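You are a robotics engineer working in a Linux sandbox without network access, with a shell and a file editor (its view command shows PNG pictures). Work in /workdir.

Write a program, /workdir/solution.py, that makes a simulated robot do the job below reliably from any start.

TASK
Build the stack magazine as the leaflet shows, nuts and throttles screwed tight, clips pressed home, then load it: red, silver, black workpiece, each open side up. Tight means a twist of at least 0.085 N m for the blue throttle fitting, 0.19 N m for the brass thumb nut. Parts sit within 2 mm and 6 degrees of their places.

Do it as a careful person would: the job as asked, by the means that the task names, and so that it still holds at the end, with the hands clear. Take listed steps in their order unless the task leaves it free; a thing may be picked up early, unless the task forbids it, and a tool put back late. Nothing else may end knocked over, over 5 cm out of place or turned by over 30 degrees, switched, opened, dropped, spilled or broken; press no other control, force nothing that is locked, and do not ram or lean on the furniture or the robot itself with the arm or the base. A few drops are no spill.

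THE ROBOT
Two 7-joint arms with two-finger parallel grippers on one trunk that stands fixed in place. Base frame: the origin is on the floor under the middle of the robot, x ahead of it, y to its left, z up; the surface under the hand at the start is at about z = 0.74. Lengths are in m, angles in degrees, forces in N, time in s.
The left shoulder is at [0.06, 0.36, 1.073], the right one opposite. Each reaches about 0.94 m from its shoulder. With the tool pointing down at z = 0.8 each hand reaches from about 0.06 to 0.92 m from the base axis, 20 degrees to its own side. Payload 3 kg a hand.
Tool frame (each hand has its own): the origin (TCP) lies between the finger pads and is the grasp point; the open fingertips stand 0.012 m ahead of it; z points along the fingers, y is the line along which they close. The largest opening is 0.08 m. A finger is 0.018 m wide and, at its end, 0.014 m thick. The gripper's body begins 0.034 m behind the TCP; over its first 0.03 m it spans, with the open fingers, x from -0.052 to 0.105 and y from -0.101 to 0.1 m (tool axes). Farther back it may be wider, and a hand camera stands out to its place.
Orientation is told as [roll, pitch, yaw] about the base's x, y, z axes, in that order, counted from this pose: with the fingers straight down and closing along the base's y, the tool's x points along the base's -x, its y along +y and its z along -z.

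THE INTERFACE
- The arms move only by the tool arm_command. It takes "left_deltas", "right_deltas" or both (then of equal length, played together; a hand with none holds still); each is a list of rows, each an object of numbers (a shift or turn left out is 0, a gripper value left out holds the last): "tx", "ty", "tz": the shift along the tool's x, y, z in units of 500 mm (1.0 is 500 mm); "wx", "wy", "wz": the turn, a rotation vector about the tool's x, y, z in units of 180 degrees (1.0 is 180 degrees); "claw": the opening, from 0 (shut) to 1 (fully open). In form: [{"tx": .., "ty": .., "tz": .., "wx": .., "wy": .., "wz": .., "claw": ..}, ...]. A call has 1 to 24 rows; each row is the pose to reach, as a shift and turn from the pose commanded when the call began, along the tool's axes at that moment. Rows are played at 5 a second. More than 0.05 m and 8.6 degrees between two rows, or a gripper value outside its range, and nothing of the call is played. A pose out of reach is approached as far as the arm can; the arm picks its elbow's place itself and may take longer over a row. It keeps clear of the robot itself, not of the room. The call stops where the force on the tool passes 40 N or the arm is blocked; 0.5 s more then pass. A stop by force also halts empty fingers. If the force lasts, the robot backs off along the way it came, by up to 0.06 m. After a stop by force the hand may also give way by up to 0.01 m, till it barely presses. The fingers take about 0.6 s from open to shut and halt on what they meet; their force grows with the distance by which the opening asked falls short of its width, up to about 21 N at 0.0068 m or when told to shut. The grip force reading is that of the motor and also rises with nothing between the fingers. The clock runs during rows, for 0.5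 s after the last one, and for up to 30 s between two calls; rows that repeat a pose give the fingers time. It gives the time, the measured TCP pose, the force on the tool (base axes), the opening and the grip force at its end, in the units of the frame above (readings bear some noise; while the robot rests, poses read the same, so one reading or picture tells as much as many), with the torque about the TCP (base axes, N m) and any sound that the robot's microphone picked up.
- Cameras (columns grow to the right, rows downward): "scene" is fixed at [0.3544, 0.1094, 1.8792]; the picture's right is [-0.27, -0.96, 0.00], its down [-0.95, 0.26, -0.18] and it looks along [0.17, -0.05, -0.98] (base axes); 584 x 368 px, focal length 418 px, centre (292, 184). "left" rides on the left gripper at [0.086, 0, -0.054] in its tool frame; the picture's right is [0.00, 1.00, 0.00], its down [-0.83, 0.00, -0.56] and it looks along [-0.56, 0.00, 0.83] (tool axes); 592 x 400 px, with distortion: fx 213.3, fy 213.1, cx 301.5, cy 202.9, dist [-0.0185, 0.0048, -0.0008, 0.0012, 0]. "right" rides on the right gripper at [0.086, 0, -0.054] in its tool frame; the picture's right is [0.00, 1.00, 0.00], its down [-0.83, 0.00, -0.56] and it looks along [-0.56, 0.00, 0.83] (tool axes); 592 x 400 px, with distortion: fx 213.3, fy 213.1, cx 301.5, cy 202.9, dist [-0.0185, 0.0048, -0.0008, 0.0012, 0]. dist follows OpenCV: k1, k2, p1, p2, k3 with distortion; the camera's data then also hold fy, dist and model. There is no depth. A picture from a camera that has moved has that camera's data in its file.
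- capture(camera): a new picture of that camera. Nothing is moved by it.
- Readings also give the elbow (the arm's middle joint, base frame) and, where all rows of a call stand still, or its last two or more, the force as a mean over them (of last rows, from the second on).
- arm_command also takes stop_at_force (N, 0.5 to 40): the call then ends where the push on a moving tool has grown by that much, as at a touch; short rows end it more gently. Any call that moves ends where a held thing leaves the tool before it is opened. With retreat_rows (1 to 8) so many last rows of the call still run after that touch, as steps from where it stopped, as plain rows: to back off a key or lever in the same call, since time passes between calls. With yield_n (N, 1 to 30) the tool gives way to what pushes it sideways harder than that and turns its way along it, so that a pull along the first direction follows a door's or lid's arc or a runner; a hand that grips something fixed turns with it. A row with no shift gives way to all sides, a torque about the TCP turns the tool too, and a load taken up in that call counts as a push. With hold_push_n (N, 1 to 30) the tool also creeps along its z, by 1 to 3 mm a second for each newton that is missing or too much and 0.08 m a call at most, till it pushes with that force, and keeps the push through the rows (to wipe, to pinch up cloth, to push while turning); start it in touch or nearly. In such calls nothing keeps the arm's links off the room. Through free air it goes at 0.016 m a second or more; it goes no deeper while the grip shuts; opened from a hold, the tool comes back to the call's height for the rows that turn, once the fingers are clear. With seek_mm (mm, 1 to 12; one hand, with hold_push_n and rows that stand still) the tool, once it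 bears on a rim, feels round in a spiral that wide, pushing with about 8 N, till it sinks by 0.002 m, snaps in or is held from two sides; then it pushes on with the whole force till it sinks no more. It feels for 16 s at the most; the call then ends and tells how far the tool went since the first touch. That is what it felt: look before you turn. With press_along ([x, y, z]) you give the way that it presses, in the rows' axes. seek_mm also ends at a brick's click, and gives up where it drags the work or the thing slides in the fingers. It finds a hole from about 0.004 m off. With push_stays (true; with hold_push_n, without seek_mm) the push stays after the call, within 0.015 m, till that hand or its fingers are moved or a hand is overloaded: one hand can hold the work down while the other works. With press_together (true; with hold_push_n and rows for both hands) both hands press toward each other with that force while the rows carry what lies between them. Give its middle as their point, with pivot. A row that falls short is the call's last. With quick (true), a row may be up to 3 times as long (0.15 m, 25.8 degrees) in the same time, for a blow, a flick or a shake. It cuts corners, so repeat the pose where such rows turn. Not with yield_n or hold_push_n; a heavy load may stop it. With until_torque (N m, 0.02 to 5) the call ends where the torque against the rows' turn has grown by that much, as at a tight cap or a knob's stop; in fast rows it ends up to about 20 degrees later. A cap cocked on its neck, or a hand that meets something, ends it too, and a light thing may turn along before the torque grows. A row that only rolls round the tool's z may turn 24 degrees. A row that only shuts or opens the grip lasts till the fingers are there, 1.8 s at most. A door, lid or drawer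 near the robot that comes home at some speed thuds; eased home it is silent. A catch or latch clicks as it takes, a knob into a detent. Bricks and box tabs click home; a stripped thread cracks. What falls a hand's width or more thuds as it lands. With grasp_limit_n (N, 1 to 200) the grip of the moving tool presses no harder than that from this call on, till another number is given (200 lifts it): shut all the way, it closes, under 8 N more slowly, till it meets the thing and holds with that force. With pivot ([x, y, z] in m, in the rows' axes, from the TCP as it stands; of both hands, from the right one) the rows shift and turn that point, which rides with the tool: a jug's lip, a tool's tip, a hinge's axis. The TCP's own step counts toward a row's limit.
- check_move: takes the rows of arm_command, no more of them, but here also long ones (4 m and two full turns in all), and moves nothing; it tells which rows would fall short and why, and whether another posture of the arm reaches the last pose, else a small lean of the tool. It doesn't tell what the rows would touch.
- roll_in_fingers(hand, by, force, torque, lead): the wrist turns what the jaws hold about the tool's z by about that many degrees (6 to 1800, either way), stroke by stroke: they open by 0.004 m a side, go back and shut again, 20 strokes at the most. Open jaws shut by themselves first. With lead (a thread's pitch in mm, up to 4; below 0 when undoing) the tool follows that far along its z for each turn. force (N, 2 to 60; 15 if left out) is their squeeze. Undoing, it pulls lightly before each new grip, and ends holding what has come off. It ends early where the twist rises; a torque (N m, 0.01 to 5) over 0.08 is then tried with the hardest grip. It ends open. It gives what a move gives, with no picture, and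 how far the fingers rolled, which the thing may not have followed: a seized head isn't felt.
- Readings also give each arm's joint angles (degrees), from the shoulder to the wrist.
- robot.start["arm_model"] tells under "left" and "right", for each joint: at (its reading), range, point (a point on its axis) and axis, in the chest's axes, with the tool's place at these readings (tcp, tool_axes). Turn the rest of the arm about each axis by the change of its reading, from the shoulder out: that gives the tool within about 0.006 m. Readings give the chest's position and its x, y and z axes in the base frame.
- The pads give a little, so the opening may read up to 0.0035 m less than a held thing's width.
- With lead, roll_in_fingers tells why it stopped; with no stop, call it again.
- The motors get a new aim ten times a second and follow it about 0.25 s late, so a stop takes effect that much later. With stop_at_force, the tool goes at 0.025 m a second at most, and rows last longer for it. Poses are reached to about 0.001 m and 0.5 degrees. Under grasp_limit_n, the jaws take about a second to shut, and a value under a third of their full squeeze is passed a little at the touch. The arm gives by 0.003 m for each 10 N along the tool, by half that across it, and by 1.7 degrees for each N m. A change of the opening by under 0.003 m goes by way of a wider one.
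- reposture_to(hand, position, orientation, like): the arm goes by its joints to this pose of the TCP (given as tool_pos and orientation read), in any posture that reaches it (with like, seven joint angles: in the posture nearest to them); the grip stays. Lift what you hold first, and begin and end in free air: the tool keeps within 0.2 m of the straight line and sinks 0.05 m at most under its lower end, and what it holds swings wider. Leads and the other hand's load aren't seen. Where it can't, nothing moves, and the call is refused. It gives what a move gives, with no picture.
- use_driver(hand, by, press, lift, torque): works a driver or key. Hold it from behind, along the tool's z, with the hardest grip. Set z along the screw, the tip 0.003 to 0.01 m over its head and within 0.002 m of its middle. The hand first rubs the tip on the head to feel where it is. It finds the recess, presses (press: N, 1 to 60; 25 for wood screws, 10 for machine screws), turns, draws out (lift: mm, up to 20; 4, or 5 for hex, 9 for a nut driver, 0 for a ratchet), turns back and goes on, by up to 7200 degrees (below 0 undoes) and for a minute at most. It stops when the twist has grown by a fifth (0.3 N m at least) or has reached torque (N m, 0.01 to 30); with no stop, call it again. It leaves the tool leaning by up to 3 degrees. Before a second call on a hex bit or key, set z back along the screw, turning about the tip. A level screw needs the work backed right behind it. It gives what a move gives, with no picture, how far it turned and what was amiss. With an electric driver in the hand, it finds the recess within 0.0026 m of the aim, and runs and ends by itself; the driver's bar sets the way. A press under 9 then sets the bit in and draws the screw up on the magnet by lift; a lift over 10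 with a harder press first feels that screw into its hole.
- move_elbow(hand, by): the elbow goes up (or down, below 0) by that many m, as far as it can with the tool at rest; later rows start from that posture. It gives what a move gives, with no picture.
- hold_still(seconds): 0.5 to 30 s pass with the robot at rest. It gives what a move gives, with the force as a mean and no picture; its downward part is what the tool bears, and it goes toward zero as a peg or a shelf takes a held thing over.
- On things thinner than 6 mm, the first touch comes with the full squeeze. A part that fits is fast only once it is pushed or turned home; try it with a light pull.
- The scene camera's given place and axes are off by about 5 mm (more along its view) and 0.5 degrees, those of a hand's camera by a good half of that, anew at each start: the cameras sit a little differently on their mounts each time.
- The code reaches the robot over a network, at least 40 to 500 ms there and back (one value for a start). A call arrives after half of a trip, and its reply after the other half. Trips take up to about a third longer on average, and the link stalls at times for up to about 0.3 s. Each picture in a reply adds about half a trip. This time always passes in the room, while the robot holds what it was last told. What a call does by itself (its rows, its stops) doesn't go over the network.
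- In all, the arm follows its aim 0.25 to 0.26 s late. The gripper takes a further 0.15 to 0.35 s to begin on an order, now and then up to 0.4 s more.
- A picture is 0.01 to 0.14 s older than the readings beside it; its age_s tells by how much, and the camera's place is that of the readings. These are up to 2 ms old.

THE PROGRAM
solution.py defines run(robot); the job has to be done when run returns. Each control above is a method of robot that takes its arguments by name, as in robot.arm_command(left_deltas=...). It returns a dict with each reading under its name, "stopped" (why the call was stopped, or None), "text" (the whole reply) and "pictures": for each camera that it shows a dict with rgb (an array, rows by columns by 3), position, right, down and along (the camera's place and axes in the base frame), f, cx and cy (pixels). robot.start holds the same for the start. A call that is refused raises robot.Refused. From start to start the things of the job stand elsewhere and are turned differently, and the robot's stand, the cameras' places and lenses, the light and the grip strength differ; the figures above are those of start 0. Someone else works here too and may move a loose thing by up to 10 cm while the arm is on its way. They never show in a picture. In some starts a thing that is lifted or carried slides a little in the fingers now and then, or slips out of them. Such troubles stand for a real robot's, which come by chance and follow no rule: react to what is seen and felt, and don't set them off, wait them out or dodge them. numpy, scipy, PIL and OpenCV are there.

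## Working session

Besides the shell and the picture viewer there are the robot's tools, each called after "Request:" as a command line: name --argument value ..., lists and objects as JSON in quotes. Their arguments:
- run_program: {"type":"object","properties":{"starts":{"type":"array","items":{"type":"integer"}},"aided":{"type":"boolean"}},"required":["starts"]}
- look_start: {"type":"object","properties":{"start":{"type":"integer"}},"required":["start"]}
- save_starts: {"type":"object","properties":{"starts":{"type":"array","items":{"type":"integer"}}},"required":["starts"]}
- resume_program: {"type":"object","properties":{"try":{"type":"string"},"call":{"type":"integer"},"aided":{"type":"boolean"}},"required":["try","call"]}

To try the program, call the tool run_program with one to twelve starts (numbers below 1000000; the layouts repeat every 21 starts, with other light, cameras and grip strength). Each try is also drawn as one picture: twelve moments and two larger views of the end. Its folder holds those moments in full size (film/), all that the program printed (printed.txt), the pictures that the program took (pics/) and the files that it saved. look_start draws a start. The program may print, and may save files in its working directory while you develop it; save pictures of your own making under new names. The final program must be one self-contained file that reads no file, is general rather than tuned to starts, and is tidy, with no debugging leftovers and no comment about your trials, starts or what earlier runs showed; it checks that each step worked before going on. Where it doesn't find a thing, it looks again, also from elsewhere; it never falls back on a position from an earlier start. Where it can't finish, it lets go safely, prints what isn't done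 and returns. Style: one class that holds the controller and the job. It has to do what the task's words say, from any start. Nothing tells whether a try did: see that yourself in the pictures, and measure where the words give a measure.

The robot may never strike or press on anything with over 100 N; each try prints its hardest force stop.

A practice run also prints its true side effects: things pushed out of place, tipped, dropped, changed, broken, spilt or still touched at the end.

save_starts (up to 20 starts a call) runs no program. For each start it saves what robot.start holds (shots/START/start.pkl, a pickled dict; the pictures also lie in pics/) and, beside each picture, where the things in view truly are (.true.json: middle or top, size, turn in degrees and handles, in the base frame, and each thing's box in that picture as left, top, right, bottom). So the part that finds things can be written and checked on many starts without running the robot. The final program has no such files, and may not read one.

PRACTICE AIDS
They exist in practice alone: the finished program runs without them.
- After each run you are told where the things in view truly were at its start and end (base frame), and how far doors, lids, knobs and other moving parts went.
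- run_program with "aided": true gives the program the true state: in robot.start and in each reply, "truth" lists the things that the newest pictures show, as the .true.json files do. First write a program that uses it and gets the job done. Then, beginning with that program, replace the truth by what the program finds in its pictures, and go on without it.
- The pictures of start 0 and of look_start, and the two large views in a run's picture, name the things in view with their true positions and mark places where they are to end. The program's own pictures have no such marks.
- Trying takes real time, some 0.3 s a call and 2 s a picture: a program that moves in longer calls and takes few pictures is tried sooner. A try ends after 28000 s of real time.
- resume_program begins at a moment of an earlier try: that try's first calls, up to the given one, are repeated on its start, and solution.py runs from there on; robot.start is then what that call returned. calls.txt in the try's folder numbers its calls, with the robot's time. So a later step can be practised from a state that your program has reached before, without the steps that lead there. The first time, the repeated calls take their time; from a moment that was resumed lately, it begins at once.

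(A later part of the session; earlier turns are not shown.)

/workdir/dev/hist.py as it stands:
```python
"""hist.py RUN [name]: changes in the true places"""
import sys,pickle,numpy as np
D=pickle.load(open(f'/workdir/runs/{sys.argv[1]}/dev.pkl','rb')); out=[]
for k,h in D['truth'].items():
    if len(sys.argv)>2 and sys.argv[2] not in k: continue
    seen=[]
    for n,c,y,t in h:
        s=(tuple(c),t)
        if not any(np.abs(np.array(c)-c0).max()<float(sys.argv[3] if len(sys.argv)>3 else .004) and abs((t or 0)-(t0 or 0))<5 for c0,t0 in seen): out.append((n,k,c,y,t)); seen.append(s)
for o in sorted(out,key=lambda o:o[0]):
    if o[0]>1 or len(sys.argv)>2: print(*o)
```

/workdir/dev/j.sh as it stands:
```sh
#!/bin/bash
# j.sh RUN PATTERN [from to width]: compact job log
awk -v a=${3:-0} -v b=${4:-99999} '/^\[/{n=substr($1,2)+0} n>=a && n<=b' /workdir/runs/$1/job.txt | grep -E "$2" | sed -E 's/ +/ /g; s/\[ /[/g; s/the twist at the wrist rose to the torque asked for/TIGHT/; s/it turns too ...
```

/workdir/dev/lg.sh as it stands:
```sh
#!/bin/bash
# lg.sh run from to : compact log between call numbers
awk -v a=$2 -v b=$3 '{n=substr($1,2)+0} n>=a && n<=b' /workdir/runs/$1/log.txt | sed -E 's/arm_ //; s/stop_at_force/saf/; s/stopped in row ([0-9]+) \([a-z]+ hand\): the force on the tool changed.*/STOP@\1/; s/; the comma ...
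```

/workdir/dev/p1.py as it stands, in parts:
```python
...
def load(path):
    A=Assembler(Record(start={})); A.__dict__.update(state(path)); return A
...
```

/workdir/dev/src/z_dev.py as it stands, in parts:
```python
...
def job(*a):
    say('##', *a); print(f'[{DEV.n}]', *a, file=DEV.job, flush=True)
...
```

```bash
cd /workdir/dev; python - <<'EOF'
import pickle,numpy as np
for r,a,b in (('026_start72',170,252),('026_start74',170,195),('026_start78',218,236),('026_start80',183,202),('026_start82',325,344)):
    D=pickle.load(open(f'../runs/{r}/dev.pkl','rb')); T=D['truth']
    ck=[k for k in T if 'cylinder' in k][0]; pk=[k for k in T if 'plate' in k][0]
    P={t[0]:t for t in T[pk]}; last=None; out=[]
    for n,c,y,t in T[ck]:
        if a<=n<=b and n in P:
            d=(np.array(c)-P[n][1])*1e3; ya=np.radians(P[n][2]); s=(round(d[0]*np.cos(ya)+d[1]*np.sin(ya),1),round(-d[0]*np.sin(ya)+d[1]*np.cos(ya),1),round(d[2]),t,y-P[n][2])
            if s!=last: out.append(f'{n}:{s[0]},{s[1]},{s[2]} t{s[3]} y{s[4]:.0f}')
            last=s
    print(r,' | '.join(out))
EOF
./lg.sh 026_start74 174 192 170 | grep -v '## '
```

```text
026_start72 170:-93.0,0.0,0 t0 y0 | 189:-92.0,-1.0,5 t1 y0 | 190:-92.0,0.0,22 t1 y0 | 192:-91.0,1.0,10 t1 y0 | 193:-93.0,0.0,4 t0 y0 | 194:-92.0,-1.0,2 t0 y0 | 195:-93.0,-1.0,0 t0 y0 | 196:-89.0,-1.0,0 t0 y0 | 206:-89.0,0.0,0 t0 y0 | 207:-90.0,0.0,0 t0 y0 | 226:-92.0,0.0,2 t0 y1 | 227:-92.0,-1.0,2 t0 y0 | 247:-92.0,-1.0,1 t1 y0 | 248:-93.0,0.0,0 t0 y0
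026_start74 170:-92.1,0.2,0 t0 y0 | 177:-91.1,0.2,0 t0 y0 | 191:-92.1,0.2,0 t0 y0
026_start78 218:-92.3,-0.0,0 t0 y0 | 223:-92.3,-1.0,1 t1 y0 | 224:-92.3,-0.0,2 t0 y0 | 232:-92.3,-0.0,0 t0 y0
026_start80 183:-93.0,-1.0,0 t0 y0 | 186:-93.0,0.0,0 t0 y0
026_start82 325:-92.0,0.6,0 t0 y-1 | 330:-92.0,-0.4,0 t0 y0 | 340:-92.0,0.6,0 t0 y0
[174] 411s l 11 gap: 80.0 at [545.4 212.5 831.2] [0. 0. -62.] F [0.6,-0.4,-0.2] M [-0.05,0.0,-0.02] gap 79.5 0.2 | q [-33,28,47,134,-39,33,-18]
[175] 412s l 4 saf: 6,gap: 30.0 at [544.4 211.4 812.3] [0. 0. -62.] F [-0.3,0.2,-1.1] M [0.0,-0.01,-0.02] gap 30.2 0.1 | q 
[176] 414s l 4 saf: 6 at [544.2 211.1 800.2] [0. 0. -62.] F [0.8,-0.6,-0.7] M [-0.04,0.0,0.02] gap 30.2 0.1 | q 
[177] 457s roll l 0 by: 720,force: 60,torque: 0.115,lead: 0.8 at [544. 211.1 798.6] [-0.3 0.3 117.6] F [-0.3,-0.4,-0.4] M [0.0,0.01,0.01] gap 27.9 0.1 heard: pop fingers 
[178] 458s l 1 gap: 30.0 at [544. 211.1 798.6] [-0.3 0.3 117.6] F [-0.5,-0.3,-0.1] M [0.01,0.01,0.0] gap 29.8 0.1 | q 
[179] 460s l 4 at [544.1 211.5 828.5] [-0.4 0.3 117.6] F [0.0,0.4,-0.7] M [-0.03,0.01,0.0] gap 29.8 0.0 | q 
[180] 461s l 3 gap: 80.0 at [544.5 211.7 859.4] [-0.4 0.4 117.6] F [-0.3,-0.7,-0.4] M [0.0,-0.01,0.0] gap 80.0 0.2 | q 
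[181] 464s l 24 gap: 80.0 at [543.7 211.6 836. ] [-0.4 0.4 85.8] F [0.0,0.1,0.4] M [0.05,0.03,-0.02] gap 80.0 0.1 left hand out of reach,approached as far as the arm can:
[182] 465s l 3 at [542.7 211.2 876.3] [-0.4 0.5 85.9] F [-0.3,-0.1,-0.3] M [-0.01,0.02,0.0] gap 80.0 0.0 | q 
[183] 466s l 19 at [543.8 210.9 905.4] [-0.3 0.2 85.3] F [0.1,0.4,0.4] M [0.02,0.02,-0.04] gap 80.0 0.2 left hand out of reach,approached as far as the arm can: row 3 (ro
[184] 472s repo l 0 position: [0.62,0.3,1.05],orientation: [0,0,0],like: [0,10,0,115,0,55,0] at [619.7 300.2 1049.6] [0. 0.1 -0.1] F [0.0,0.0,0.1] M [-0.03,0.01,0.02] gap
[185] 476s l 16 gap: 80.0 at [544.8 211.2 868.7] [0.3 0.1 -62. ] F [1.1,-0.2,-0.5] M [0.0,-0.03,0.01] gap 80.0 0.0 | q [10,13,7,136,-4,31,-42]
[188] 479s l 6 gap: 80.0 at [547.4 255.2 846. ] [-0.3 -0.2 -59.7] F [-1.0,-0.3,-0.6] M [-0.01,0.04,-0.02] gap 80.0 0.0 | q [7,15,5,138,-2,27,-46]
[190] 481s l 3 saf: 6,gap: 0.0 at [546.2 254.3 811.3] [0.1 0.1 -60.1] F [1.1,0.3,-0.5] M [-0.03,0.03,0.04] gap 0.2 19.8 | q 
[191] 484s l 13 saf: 2 at [546.2 254.5 792.9] [0.1 0.1 -60.1] F [-1.2,0.5,1.2] M [0.03,-0.04,-0.02] gap 0.2 19.9 heard: snap STOP@11
[192] 486s l 4 hold_push_n: 4 at [546.2 254.5 792.9] [0.1 0.1 -60.1] F [-0.9,-0.1,3.3] M [-0.01,0.0,-0.04] gap 0.2 19.5 | q 
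```

```bash
cd /workdir/dev; ./j.sh 026_start65 . 32 135 150 | grep -v 'plate plate'; python hist.py 026_start65 rail | head -40
```

```text
[32] enlist throttle [462. 209.2 740. ] 0 m0.49 s0.62 c0.36
[32] survey lost: [] plate [699.8 -75. 740. ] -90
[32] == 0 rail t=60
[32] plan rail [695. 292.7 740. ] 2 l lean 10 x 0 cost 7
[35] see rail s0.87 c0.98 d [-0.1 -0.2 -0. -0. 0. -0.1]
[40] picked gap 15.9
[43] held rail s0.83 c0.98 d [1.1 0.1 -1.8 0.3 -0.3 0.3]
[47] release off [-0.3 0.2 1.2]
[51] inspect rail s0.86 c0.99 d [-0.3 -0.2 -0.3 -0. -0.2 -0. ]
[51] == 1 rail t=128
[51] plan rail [905.8 187.9 740. ] 21 l lean 40 x 66 cost 44 -> [520. -240. 740.] 0
[53] see rail s0.92 c0.99 #1 d [26.2 0.2 0. -0. -0. 0.1]
[53] !not picked gap 80.1
[53] !plan draw rail [930.3 197.4 740. ] 21 l lean 20 push 3.5 cost 29 -> [860.2 170.6 740. ] 21
[56] see rail s0.81 c0.97 d [0.1 0. -0. -0. -0. 0. ]
[62] see rail s0.51 c0.75 d [-0.5 -0.8 -0. -0. 0. 0.7]
[62] drawn [860. 169.6 740. ] 22
[62] plan rail [860. 169.6 740. ] 22 l lean 30 x -25 cost 25
[64] see rail s0.56 c0.63 d [-0.9 -0.3 -0. -0. 0. -0.2]
[69] picked gap 16.0
[72] held rail s0.27 c0.65 #4 d [5.6 -0.5 2.9 0.4 0.4 -1.5]
[74] held rail s0.57 c0.57 #3 d [-2.6 -0.1 -2.2 0.2 -0.6 -0.3]
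[79] seek [[.0004, .0027, -.007]] sank
[80] seek [[-.0026, .0009, -.007]] sank
[83] held rail s0.42 c0.84 #4 d [3.7 0.3 2.3 0.1 0.5 0.3]
[88] seek [[-.0004, .0032, -0.015]] sank
[89] seek [[-.0012, -.0013, .0005]]
[92] held rail s0.31 c0.79 d [-2.1 -0. -1.1 0.5 0.7 -0.3]
[97] seek [[-.0027, .0044, -.0021]]
[98] seek [[.002, .0027, -.0015]]
[99] !! insert the rail would not go in
[102] held rail s0.36 c0.78 d [-0.4 0.1 -0.2 0.1 0.2 0. ]
[103] release off [-235.6 -122.5 -0.3]
[106] == 1 rail t=296
[106] plan rail [519.9 -260.7 740. ] -30 r lean 0 x 0 cost 3
[110] see rail s0.55 c0.81 d [0.2 1.4 0. -0. 0. 3.1]
[115] picked gap 16.1
[116] !stop row 12 (right hand): the held thing left the tool
[116] !! call the rail slipped in the fingers
[116] == 1 rail t=319
[122] !located rail [568.5 -242.6 740. ] 175 ['[568.5 -242.6 740. ] 175 m0.92 s0.80 c0.99', '[569.7 -230.7 745.2] -5 tilt 78 m0.92 s0.27 c0.81', '[650
[122] plan rail [568.5 -242.6 740. ] 175 r lean 0 x 0 cost 3
[124] see rail s0.86 c0.99 d [-0.3 -0.2 0. -0. 0. -0. ]
[129] !! call the rail slipped in the fingers
[129] == 1 rail t=346
[135] !located rail [568. -243.3 740. ] 175 ['[568. -243.3 740. ] 175 m0.97 s0.80 c0.99', '[570.2 -229.4 750.3] -5 tilt 97 m0.85 s0.35 c0.78', '[646. 
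[135] plan rail [568. -243.3 740. ] 175 r lean 0 x 0 cost 3
1 gold guide rail [0.695, 0.293, 0.753] 2.0 0
1 gold guide rail [0.931, 0.198, 0.753] 21.0 0
40 gold guide rail [0.695, 0.292, 0.778] 2.0 0
41 gold guide rail [0.671, -0.133, 0.83] -85.0 1
42 gold guide rail [0.668, -0.155, 0.833] -90.0 0
44 gold guide rail [0.67, -0.153, 0.823] -90.0 0
45 gold guide rail [0.67, -0.156, 0.817] -90.0 0
46 gold guide rail [0.671, -0.154, 0.769] -90.0 0
59 gold guide rail [0.88, 0.177, 0.753] 22.0 0
69 gold guide rail [0.879, 0.179, 0.779] 22.0 0
70 gold guide rail [0.738, -0.09, 0.797] -60.0 10
71 gold guide rail [0.73, -0.177, 0.833] -90.0 0
73 gold guide rail [0.73, -0.17, 0.832] -89.0 1
75 gold guide rail [0.73, -0.173, 0.824] -88.0 1
76 gold guide rail [0.731, -0.173, 0.816] -88.0 1
79 gold guide rail [0.733, -0.171, 0.812] -88.0 8
80 gold guide rail [0.729, -0.17, 0.81] -89.0 14
81 gold guide rail [0.729, -0.17, 0.83] -89.0 14
82 gold guide rail [0.731, -0.173, 0.843] -88.0 12
85 gold guide rail [0.731, -0.17, 0.824] -88.0 12
88 gold guide rail [0.73, -0.165, 0.804] -88.0 26
90 gold guide rail [0.726, -0.169, 0.83] -88.0 25
91 gold guide rail [0.73, -0.169, 0.849] -88.0 25
93 gold guide rail [0.731, -0.17, 0.841] -87.0 25
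94 gold guide rail [0.732, -0.171, 0.835] -87.0 25
95 gold guide rail [0.731, -0.169, 0.806] -87.0 25
98 gold guide rail [0.736, -0.161, 0.801] -82.0 25
99 gold guide rail [0.735, -0.161, 0.832] -81.0 25
100 gold guide rail [0.735, -0.162, 0.888] -81.0 25
101 gold guide rail [0.535, -0.266, 0.796] -27.0 25
103 gold guide rail [0.535, -0.268, 0.784] -27.0 25
104 gold guide rail [0.536, -0.267, 0.753] -27.0 0
115 gold guide rail [0.537, -0.268, 0.778] -26.0 0
116 gold guide rail [0.569, -0.242, 0.753] -5.0 0
142 gold guide rail [0.567, -0.244, 0.778] -5.0 0
143 gold guide rail [0.73, -0.153, 0.835] 90.0 0
145 gold guide rail [0.729, -0.155, 0.824] 90.0 1
146 gold guide rail [0.729, -0.154, 0.818] 90.0 1
147 gold guide rail [0.729, -0.155, 0.768] 90.0 1
```

```bash
cd /workdir/dev; ./lg.sh 026_start76 253 266 170 | grep -v '## '
```

```text
[253] 736s l 4 saf: 8 at [714.8 134.8 808.3] [-0.8 -1.5 -85.2] F [-0.3,-0.2,-0.2] M [0.01,0.01,0.0] gap 23.6 24.2 | q 
[254] 737s l 3 saf: 8 at [713.8 136.4 803. ] [-0.3 -1.2 -85.2] F [0.6,0.1,0.5] M [0.02,-0.02,-0.01] gap 23.6 24.4 | q 
[255] 739s l 7 saf: 5 at [714.1 135. 787.3] [-0.5 -1.1 -85.2] F [-1.2,-0.5,-0.3] M [0.05,0.04,-0.01] gap 23.6 24.1 heard: snap STOP@7
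[256] 741s l 1 gap: 32.7 at [715.1 135.8 788.4] [-0.4 -1.1 -85.1] F [-0.1,0.9,-0.2] M [0.0,0.01,0.0] gap 32.8 0.1 heard: pop | q [5,49,16,91,-16,43,-57]
[257] 743s l 4 at [715.1 134.6 817.7] [-0.4 -1.1 -85.1] F [0.1,0.0,-0.1] M [0.0,-0.03,0.02] gap 32.8 0.0 | q 
[258] 745s l 3 gap: 80.0 at [715.1 134.5 846.9] [-0.4 -1.1 -85.2] F [0.0,0.1,0.0] M [0.0,-0.02,0.01] gap 80.0 0.1 | q 
[260] 748s l 6 gap: 80.0 at [714.3 155.3 847.3] [0.1 -0.4 -74.9] F [0.2,0.3,0.3] M [-0.03,-0.03,0.0] gap 80.0 0.1 | q [4,41,16,95,-14,46,-50]
[262] 752s l 3 saf: 6,gap: 0.0 at [713.9 155.5 810.5] [-0.3 0.1 -74.9] F [1.2,0.7,0.3] M [-0.05,0.01,0.02] gap 0.0 19.1 | q 
[263] 755s l 12 saf: 2 at [714.9 154.6 792.9] [0.2 0.3 -74.9] F [-0.5,0.4,0.8] M [0.05,0.01,0.02] gap 0.0 18.6 heard: snap STOP@12
[264] 756s l 4 hold_push_n: 4 at [715.1 154.6 792.8] [0.2 0.3 -74.9] F [-2.1,0.9,5.0] M [0.0,0.03,0.03] gap 0.0 18.9 | q 
[265] 758s l 3 hold_push_n: 12 at [715.1 154.6 792.8] [0.2 0.2 -75. ] F [-6.0,3.0,12.1] M [-0.02,0.06,-0.01] gap 0.0 18.9 | q 
[266] 760s l 4 at [715.4 155. 815.2] [0.2 0.2 -75. ] F [0.7,-0.5,0.1] M [0.01,-0.01,-0.01] gap 0.0 18.7 | q 
```

```bash
cd /workdir/runs; for r in 026_*; do echo -n "${r:4}: "; awk '/== /{name=$4} /base (tube|bridge)/{gsub(/\[ +/,"["); gsub(/ +/," "); split($0,a,"d \\["); split(a[2],d," "); printf "%s:%s ", substr($3,1,1), d[2]} /release off/ && (name=="red"||name=="silver"||name=="black"){gsub(/\[ +/,"["); gsub(/ +/," "); printf "rel%s,%s] | ", $4,$5}' $r/job.txt; echo; done; cd ../dev; ./lg.sh 026_start66 425 450 170 | grep -E 'red|s [lr] |##' | head -34
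```

```text
start65: b:0.3 t:-0.5 t:-0.6 rel[0.4,-0.2] | t:-0.6 t:-0.6 rel[0.4,0.5] | t:-0.6 t:-0.4 rel[0.7,0.3] | 
start66: b:-0.3 t:-0.1 t:-0.4 rel[0.8,-0.6] | t:-0.6 t:-1.2 rel[-0.2,-0.2] | t:-1. t:-1.2 rel[-0.2,-1.1] | 
start69: b:0.2 t:-0.2 t:-0.2 rel[0.,-0.7] | t:-0.1 t:-0.2 rel[-0.9,0.3] | t:-0.6 t:-0.7 rel[-0.3,0.4] | 
start70: b:0.2 t:0.1 t:0.1 rel[-0.,-0.9] | t:0.3 t:0.3 rel[0.3,-1.1] | t:0.2 t:-0. rel[0.5,-0.1] | 
start72: 
start74: b:0.3 t:0.7 t:0.8 rel[-1.8,-0.6] | t:0.3 t:0.5 rel[-0.1,0.] | t:0.4 t:0.4 rel[-0.2,1.] | 
start76: b:-0.6 t:-0.4 t:-1.2 rel[-0.1,-1.3] | t:-1.1 t:-1. rel[0.2,0.8] | t:-0.9 t:-1. rel[0.,-0.1] | 
start77: b:-0. t:-0.3 t:-0.3 rel[-0.2,-1.4] | t:-0.5 t:-0.6 rel[-0.1,-1.7] | t:-0.2 t:-0.3 rel[0.4,-0.1] | 
start78: b:0.2 t:-0.1 t:-0.1 rel[0.1,-0.7] | t:-0.1 t:-0.1 rel[-0.3,0.8] | t:-0.1 t:-0.3 rel[0.4,1.3] | 
start80: b:0.2 t:-0.1 t:-0.1 rel[-0.4,0.1] | t:-0.1 t:-0.1 rel[-0.6,0.2] | t:-0.6 t:-0.7 rel[0.1,-0.4] | 
start81: b:0.3 t:-0.5 t:-0.6 rel[-1.,-1.5] | t:-0.4 t:-0.5 rel[0.4,-0.2] | t:-0.5 t:-0.6 rel[0.2,-0.6] | 
start82: b:0.3 t:0.1 t:-0.1 rel[0.,-0.4] | t:0. t:0.3 t:0.6 rel[-0.5,2.1] | t:-0.1 t:-0.2 rel[0.9,0.2] | 
[425] 1411s r 3 at [932.6 -392.4 792.9] [0.4 39.9 165.2] F [0.0,0.2,-0.7] M [0.01,0.04,0.0] gap 38.8 44.1 | q 
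[425] ## picked gap 38.8
[426] 1416s r 23 at [770.5 -102.4 910.1] [0.4 39.7 122. ] F [-0.1,-0.2,-0.4] M [-0.01,0.02,0.0] gap 38.8 44.2 | q [30,48,-3,74,-43,63,-72]
[427] ## held red workpiece s0.61 c1.00 d [-0.5 -0. -0.3 0. -0.2 -0. ]
[427] ## plate plate s0.64 c0.75 d [-0.6 -0.4 0. 0. -0. 0.1]
[427] ## base tube s0.34 c0.19 d [-0.5 -0.1 0. 0. -0. -0. ]
[428] 1419s r 4 saf: 8 at [770.2 -100.9 897. ] [0.1 40.2 121.9] F [0.0,-0.1,-0.3] M [-0.02,0.04,0.01] gap 38.8 43.8 | q 
[429] 1420s r 3 saf: 8 at [770.3 -101.2 892. ] [0.1 40.2 121.9] F [0.2,0.1,-0.6] M [0.0,-0.01,-0.02] gap 38.8 43.4 | q 
[430] 1422s r 5 saf: 5 at [770.5 -101.3 876.7] [1. 39.9 122.4] F [0.0,-0.8,0.4] M [-0.03,0.01,-0.01] gap 38.8 43.7 | q 
[431] ## held red workpiece s0.55 c1.00 d [0.2 0. -0.3 0. -0.5 -0. ]
[431] ## plate plate s0.66 c0.78 d [0.2 -0.2 0. 0. -0. 0.1]
[431] ## base tube s0.27 c0.18 d [-0.7 -0.4 0. 0. -0. 0. ]
[432] 1424s r 1 saf: 3 at [771.1 -101.7 876.8] [1. 39.9 122.4] F [0.4,1.2,-0.3] M [-0.01,0.0,-0.01] gap 38.8 43.9 | q 
[432] ## release off [0.8 -0.6 -0.9]
[433] 1425s r 1 gap: 47.8 at [771. -101.6 876.9] [1. 39.9 122.4] F [-0.3,0.3,0.3] M [-0.02,0.01,0.0] gap 47.9 0.1 heard: thud | q [30,52,-3,73,-44,61,-70]
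[433] ## heard thud
[434] 1427s r 4 at [771.2 -101.9 907.8] [1. 39.9 122.4] F [0.4,0.1,0.2] M [-0.02,0.02,0.02] gap 47.9 0.0 | q 
[435] 1428s r 3 gap: 80.0 at [770.9 -101.9 937.4] [1. 39.8 122.4] F [-0.4,-0.9,-0.1] M [-0.02,0.04,0.0] gap 79.7 0.1 | q 
[436] 1432s r 12 gap: 80.0 at [726.9 -26.8 838.8] [-0.3 0.1 120. ] F [-0.5,-0.5,0.1] M [0.0,0.01,0.02] gap 79.7 0.0 | q [15,53,16,75,-16,55,-86]
[437] ## plate plate s0.65 c1.00 d [0.1 0.5 -0. -0. -0. -0.5]
[437] ## rims [np.float64(0.41),np.float64(0.36),np.float64(0.11)] [([0.77,-0.103,0.766],74.0,0)]
[437] ## == 16 silver workpiece t=1432
[437] ## plan silver workpiece [654.6 -359.8 740. ] -0 r lean 0 x 0 cost 8 
[438] 1437s r 19 gap: 80.0 at [654.2 -359.7 828.8] [-0.2 0.3 44.7] F [0.5,1.3,-0.7] M [-0.01,-0.01,-0.01] gap 79.7 0.1 | q [-1,29,1,117,-1,34,-44]
[439] ## see silver workpiece s0.55 c0.75 d [0.1 0.2 -0. -0. 0. -0. ]
[440] 1440s r 3 saf: 10,gap: 51.0 at [655.3 -359.6 796.3] [0. -0.1 45.2] F [-0.1,-0.3,-0.6] M [0.0,-0.03,0.0] gap 50.8 0.1 | q 
[441] 1442s r 5 saf: 6 at [654.2 -358.9 772.4] [0. -0.1 45.2] F [0.0,0.9,0.0] M [-0.01,-0.01,-0.02] gap 50.8 0.0 | q 
[442] 1443s r 3 saf: 6 at [654.6 -361. 766.1] [0. -0.1 44.7] F [0.1,-0.2,0.4] M [0.0,-0.02,-0.02] gap 50.8 0.1 | q 
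[443] 1445s r 1 gap: 0.0 at [654.6 -361.1 766.2] [-0.1 -0.1 44.7] F [-1.0,0.8,0.4] M [0.02,-0.04,0.02] gap 39.0 43.8 | q 
[444] 1446s r 3 at [654.6 -361.2 790.8] [0. -0.1 44.7] F [0.0,-0.7,-0.1] M [-0.01,-0.04,0.0] gap 39.0 44.0 | q 
[444] ## picked gap 39.0
[445] 1451s r 19 at [769.6 -101. 905.4] [-0.2 -0.1 61. ] F [-0.7,-0.8,-0.9] M [0.02,0.0,0.01] gap 39.0 43.7 | q [15,48,7,71,-6,61,-38]
[446] ## held silver workpiece s0.41 c0.55 d [1.4 0. -0.8 -0.2 0.1 0.1]
[446] ## plate plate s0.57 c0.80 d [0.4 0.1 -0. 0. -0. 0.2]
```

```bash
cd /workdir/dev; cat > h2.py <<'EOF'
import pickle,re,glob,sys,numpy as np
R=[]
for r in sorted(sum((glob.glob(f'../runs/{p}_*') for p in sys.argv[1:]),[])):
    try: D=pickle.load(open(r+'/dev.pkl','rb'))
    except Exception: continue
    T=D['truth']; name=None; held=[]
    def at(key,n):
        h=[t for k,h in T.items() if key in k for t in h if t[0]<=n]
        return np.array(max(h,key=lambda t:t[0])[1][:2])*1e3
    for l in open(r+'/job.txt'):
        m=re.match(r'\[(\d+)\] == \d+ (\w+)',l)
        if m: name=m[2]; held=[]
        if 'held' in l and name in('red','silver','black') and ' s0' in l: held.append(int(l[1:l.index(']')]))
        if 'release off' in l and name in('red','silver','black') and len(held)>1:
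            n=int(l[1:l.index(']')]); key={'red':'red work','silver':'silver','black':'black work'}[name]
            a=at(key,held[-1])-at('tube',held[-1]); b=at(key,n)-at('tube',n); R.append(np.r_[a,b]); print(r[8:],name[0],a.round(),b.round(),end=' ; ')
R=np.array(R); print(); print('rms before centre',np.sqrt((R[:,:2]**2).mean(0)),'after',np.sqrt((R[:,2:]**2).mean(0)),R.mean(0))
EOF
python h2.py 026 | sed 's/026_start//g; s/\.//g; s/  */ /g'
```

```text
65 r [-1 0] [-1 -1] ; 65 s [-2 -1] [-1 -1] ; 65 b [-1 -2] [-1 -1] ; 66 r [0 0] [1 0] ; 66 s [-2 -1] [-1 -2] ; 66 b [-2 -3] [-1 -3] ; 69 r [0 0] [ 0 -1] ; 69 s [0 0] [-1 0] ; 69 b [0 0] [0 1] ; 70 r [-1 -1] [-1 -2] ; 70 s [0 0] [ 0 -1] ; 70 b [-1 -2] [-1 -1] ; 74 r [ 1 -2] [-1 -2] ; 74 s [ 0 -3] [ 0 -2] ; 74 b [ 0 -3] [ 0 -1] ; 76 r [ 0 -2] [ 0 -2] ; 76 s [ 1 -2] [ 0 -1] ; 76 b [ 1 -1] [ 0 -2] ; 77 r [0 0] [ 0 -2] ; 77 s [-1 -1] [ 0 -3] ; 77 b [-1 -1] [ 0 -1] ; 78 r [0 0] [ 0 -1] ; 78 s [ 1 -1] [0 0] ; 78 b [-1 0] [0 0] ; 80 r [ 0 -2] [ 0 -1] ; 80 s [ 0 -2] [-1 -1] ; 80 b [-1 -2] [-1 -1] ; 81 r [-1 0] [-2 -2] ; 81 s [ 0 -1] [ 0 -1] ; 81 b [-1 -2] [-1 -2] ; 82 r [ 0 -1] [-1 -1] ; 82 s [ 0 -1] [0 1] ; 82 b [ 0 -1] [ 0 -1] ; 
rms before centre [088762536 149747262] after [073854895 147709789] [-036363636 -115151515 -042424242 -115151515]
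```

```bash
cd /workdir/dev; cat > h3.py <<'EOF'
import pickle,re,glob,sys,numpy as np,collections
np.set_printoptions(precision=1,suppress=True,linewidth=200)
O=collections.defaultdict(list)
for r in sorted(sum((glob.glob(f'../runs/{p}_*') for p in sys.argv[1:]),[])):
    try: D=pickle.load(open(r+'/dev.pkl','rb'))
    except Exception: continue
    if 'end 18' not in open(r+'/job.txt').read(): continue
    T=D['truth']
    def last(key):
        h=[t for k,h in T.items() if key in k for t in h]; n=max(t[0] for t in h); return [t for t in h if t[0]==n]
    P=last('plate')[0]; st=last('end stop')[0]; cy=last('cylinder')[0]
    ya=np.radians(P[2]); u=np.array([np.cos(ya),np.sin(ya)])
    if (np.array(st[1])-P[1])[:2]@u<0: u=-u
    ya=np.arctan2(*((np.array(st[1])-cy[1])[1::-1])); u=np.array([np.cos(ya),np.sin(ya)]); v=np.array([-u[1],u[0]])
    for key in ('bridge','tube','red work','silver','black work','pusher','end stop','cylinder','pin'):
        t=last(key)[0]; d=(np.array(t[1])-P[1])[:2]*1e3; O[key].append((d@u,d@v,np.sign(u[1])))
for k,a in O.items():
    a=np.array(a); print(k.ljust(11),*[f'u[1]={s:+.0f} n{(a[:,2]==s).sum()} mean {a[a[:,2]==s,:2].mean(0)} sd {a[a[:,2]==s,:2].std(0)}' for s in (-1,1)])
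EOF
python h3.py 020 021 026
```

```text
bridge      u[1]=-1 n19 mean [80.2 -0. ] sd [0.8 0.7] u[1]=+1 n0 mean [nan nan] sd [nan nan]
tube        u[1]=-1 n19 mean [80.2 -0. ] sd [0.8 0.7] u[1]=+1 n0 mean [nan nan] sd [nan nan]
red work    u[1]=-1 n19 mean [80.5  0.1] sd [1.6 0.8] u[1]=+1 n0 mean [nan nan] sd [nan nan]
silver      u[1]=-1 n19 mean [80.7 -0.1] sd [1.3 1. ] u[1]=+1 n0 mean [nan nan] sd [nan nan]
black work  u[1]=-1 n19 mean [80.8 -0.1] sd [1.2 0.8] u[1]=+1 n0 mean [nan nan] sd [nan nan]
pusher      u[1]=-1 n19 mean [10. -0.] sd [0.5 0.5] u[1]=+1 n0 mean [nan nan] sd [nan nan]
end stop    u[1]=-1 n19 mean [165.1   0. ] sd [0.6 0.3] u[1]=+1 n0 mean [nan nan] sd [nan nan]
cylinder    u[1]=-1 n19 mean [-92.4   0. ] sd [0.4 0.3] u[1]=+1 n0 mean [nan nan] sd [nan nan]
pin         u[1]=-1 n19 mean [-28.1  -0.2] sd [0.6 0.6] u[1]=+1 n0 mean [nan nan] sd [nan nan]/workdir/dev/h3.py:18: RuntimeWarning: Mean of empty slice.
  a=np.array(a); print(k.ljust(11),*[f'u[1]={s:+.0f} n{(a[:,2]==s).sum()} mean {a[a[:,2]==s,:2].mean(0)} sd {a[a[:,2]==s,:2].std(0)}' for s in (-1,1)])
numpy/_core/_methods.py:136: RuntimeWarning: invalid value encountered in divide
  ret = um.true_divide(
numpy/_core/_methods.py:222: RuntimeWarning: Degrees of freedom <= 0 for slice
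  ret = _var(a, axis=axis, dtype=dtype, out=out, ddof=ddof,
numpy/_core/_methods.py:180: RuntimeWarning: invalid value encountered in divide
  arrmean = um.true_divide(arrmean, div, out=arrmean,
numpy/_core/_methods.py:211: RuntimeWarning: invalid value encountered in divide
  ret = um.true_divide(
```

```bash
cd /workdir/dev; cat >> h3.py <<'EOF'
for k in ('tube','red work','silver','black work'): print(k.ljust(10),' '.join(f'{a-80:+.1f},{b:+.1f}' for a,b,_ in O[k]))
EOF
python h3.py 020 021 026 2>/dev/null | tail -4; for r in ../runs/020_* ../runs/021_* ../runs/026_*; do grep -q 'end 18' $r/job.txt && echo -n "${r: -2}        "; done; echo; python - <<'EOF'
import json
d=json.load(open('/workdir/shots/0/pics/000_scene.true.json'))
print(type(d)); 
for t in (d if isinstance(d,list) else d.get('things',d)):
    if 'workpiece' in str(t)[:80] or 'tube' in str(t)[:60]: print(t)
EOF
```

```text
tube       +0.0,-0.1 -1.0,-0.2 +1.0,-1.1 +1.1,+1.2 -1.0,-0.6 -1.0,-0.8 +1.0,+0.6 +1.0,+0.5 -0.0,+0.3 +0.0,-0.5 -0.4,+0.4 -1.0,+1.0 +0.2,+0.3 +0.1,-1.6 +0.5,+0.1 +1.3,-0.1 +1.0,-0.0 +1.0,-0.3 +0.0,+0.1
red work   -2.0,+0.9 +1.0,+0.9 +2.0,-0.1 +1.1,+1.2 -2.0,-0.6 +3.0,-0.9 -0.0,+1.6 +3.1,-0.4 +0.0,-0.7 +2.0,-0.6 +0.6,+0.3 +1.0,-0.0 -0.9,+1.2 +0.1,-1.6 +0.5,+0.1 +2.3,+0.0 +2.0,-0.0 -2.0,+0.7 -2.0,-0.9
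silver     +1.0,-1.1 +1.0,+0.9 +2.0,-1.1 +1.0,-0.8 -3.0,-0.6 +0.0,+1.1 +1.0,-0.4 -0.0,+1.5 +1.0,-0.7 +1.0,-0.5 -0.6,-1.6 +1.0,+2.0 +0.1,+1.3 +1.1,-1.7 +2.5,+0.3 +1.3,-0.1 +2.0,-1.0 +2.0,-0.3 -2.0,+0.1
black work +1.0,-1.1 -2.0,-0.2 +0.0,-0.1 +0.0,-0.8 -0.0,-0.6 +0.0,-0.9 +2.0,+0.6 +1.0,+0.5 +1.0,-0.7 +1.0,-1.5 -1.4,+0.5 -0.0,+1.0 +2.2,+0.4 +2.1,-0.8 +1.4,+1.2 +2.3,+0.0 +2.0,+1.0 +2.0,-1.3 +1.0,+0.1
29        36        40        45        47        50        54        58        65        66        69        70        74        76        77        78        80        81        82        
<class 'dict'>
{'name': 'blue tube bridge', 'centre': [0.843, -0.229, 0.75], 'size': [0.102, 0.078, 0.02], 'yaw': 39.0, 'tilt': 0, 'foot_top_z': [0.74, 0.76], 'box': [337, 46, 380, 86]}
{'name': 'clear magazine tube', 'centre': [0.595, -0.113, 0.775], 'size': [0.05, 0.05, 0.07], 'yaw': 138.0, 'tilt': 0, 'foot_top_z': [0.74, 0.81], 'box': [335, 141, 357, 164]}
{'name': 'red workpiece', 'centre': [0.526, -0.235, 0.752], 'size': [0.04, 0.04, 0.025], 'yaw': 150.0, 'tilt': 0, 'foot_top_z': [0.74, 0.765], 'box': [386, 159, 403, 175]}
{'name': 'silver workpiece', 'centre': [0.713, -0.173, 0.752], 'size': [0.04, 0.04, 0.025], 'yaw': 11.0, 'tilt': 0, 'foot_top_z': [0.74, 0.765], 'box': [345, 103, 355, 119]}
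{'name': 'black workpiece', 'centre': [0.603, -0.253, 0.752], 'size': [0.04, 0.04, 0.025], 'yaw': -51.0, 'tilt': 0, 'foot_top_z': [0.74, 0.765], 'box': [384, 133, 390, 148]}
```

```bash
cd /workdir
ls start0 start0/pics pics runs/026_start78/film | head -40; python -c "
from PIL import Image
im=Image.open('/workdir/runs/026_start78/film.png'); print(im.size)"
```

```text
pics:

runs/026_start78/film:
00_0s.png
01_40s.png
02_93s.png
03_157s.png
04_230s.png
05_317s.png
06_396s.png
07_658s.png
08_905s.png
09_1193s.png
10_1370s.png
11_1544s.png

start0:
pics

start0/pics:
000_left.json
000_left.png
000_right.json
000_right.png
000_scene.json
000_scene.png
(1280, 1000)
```

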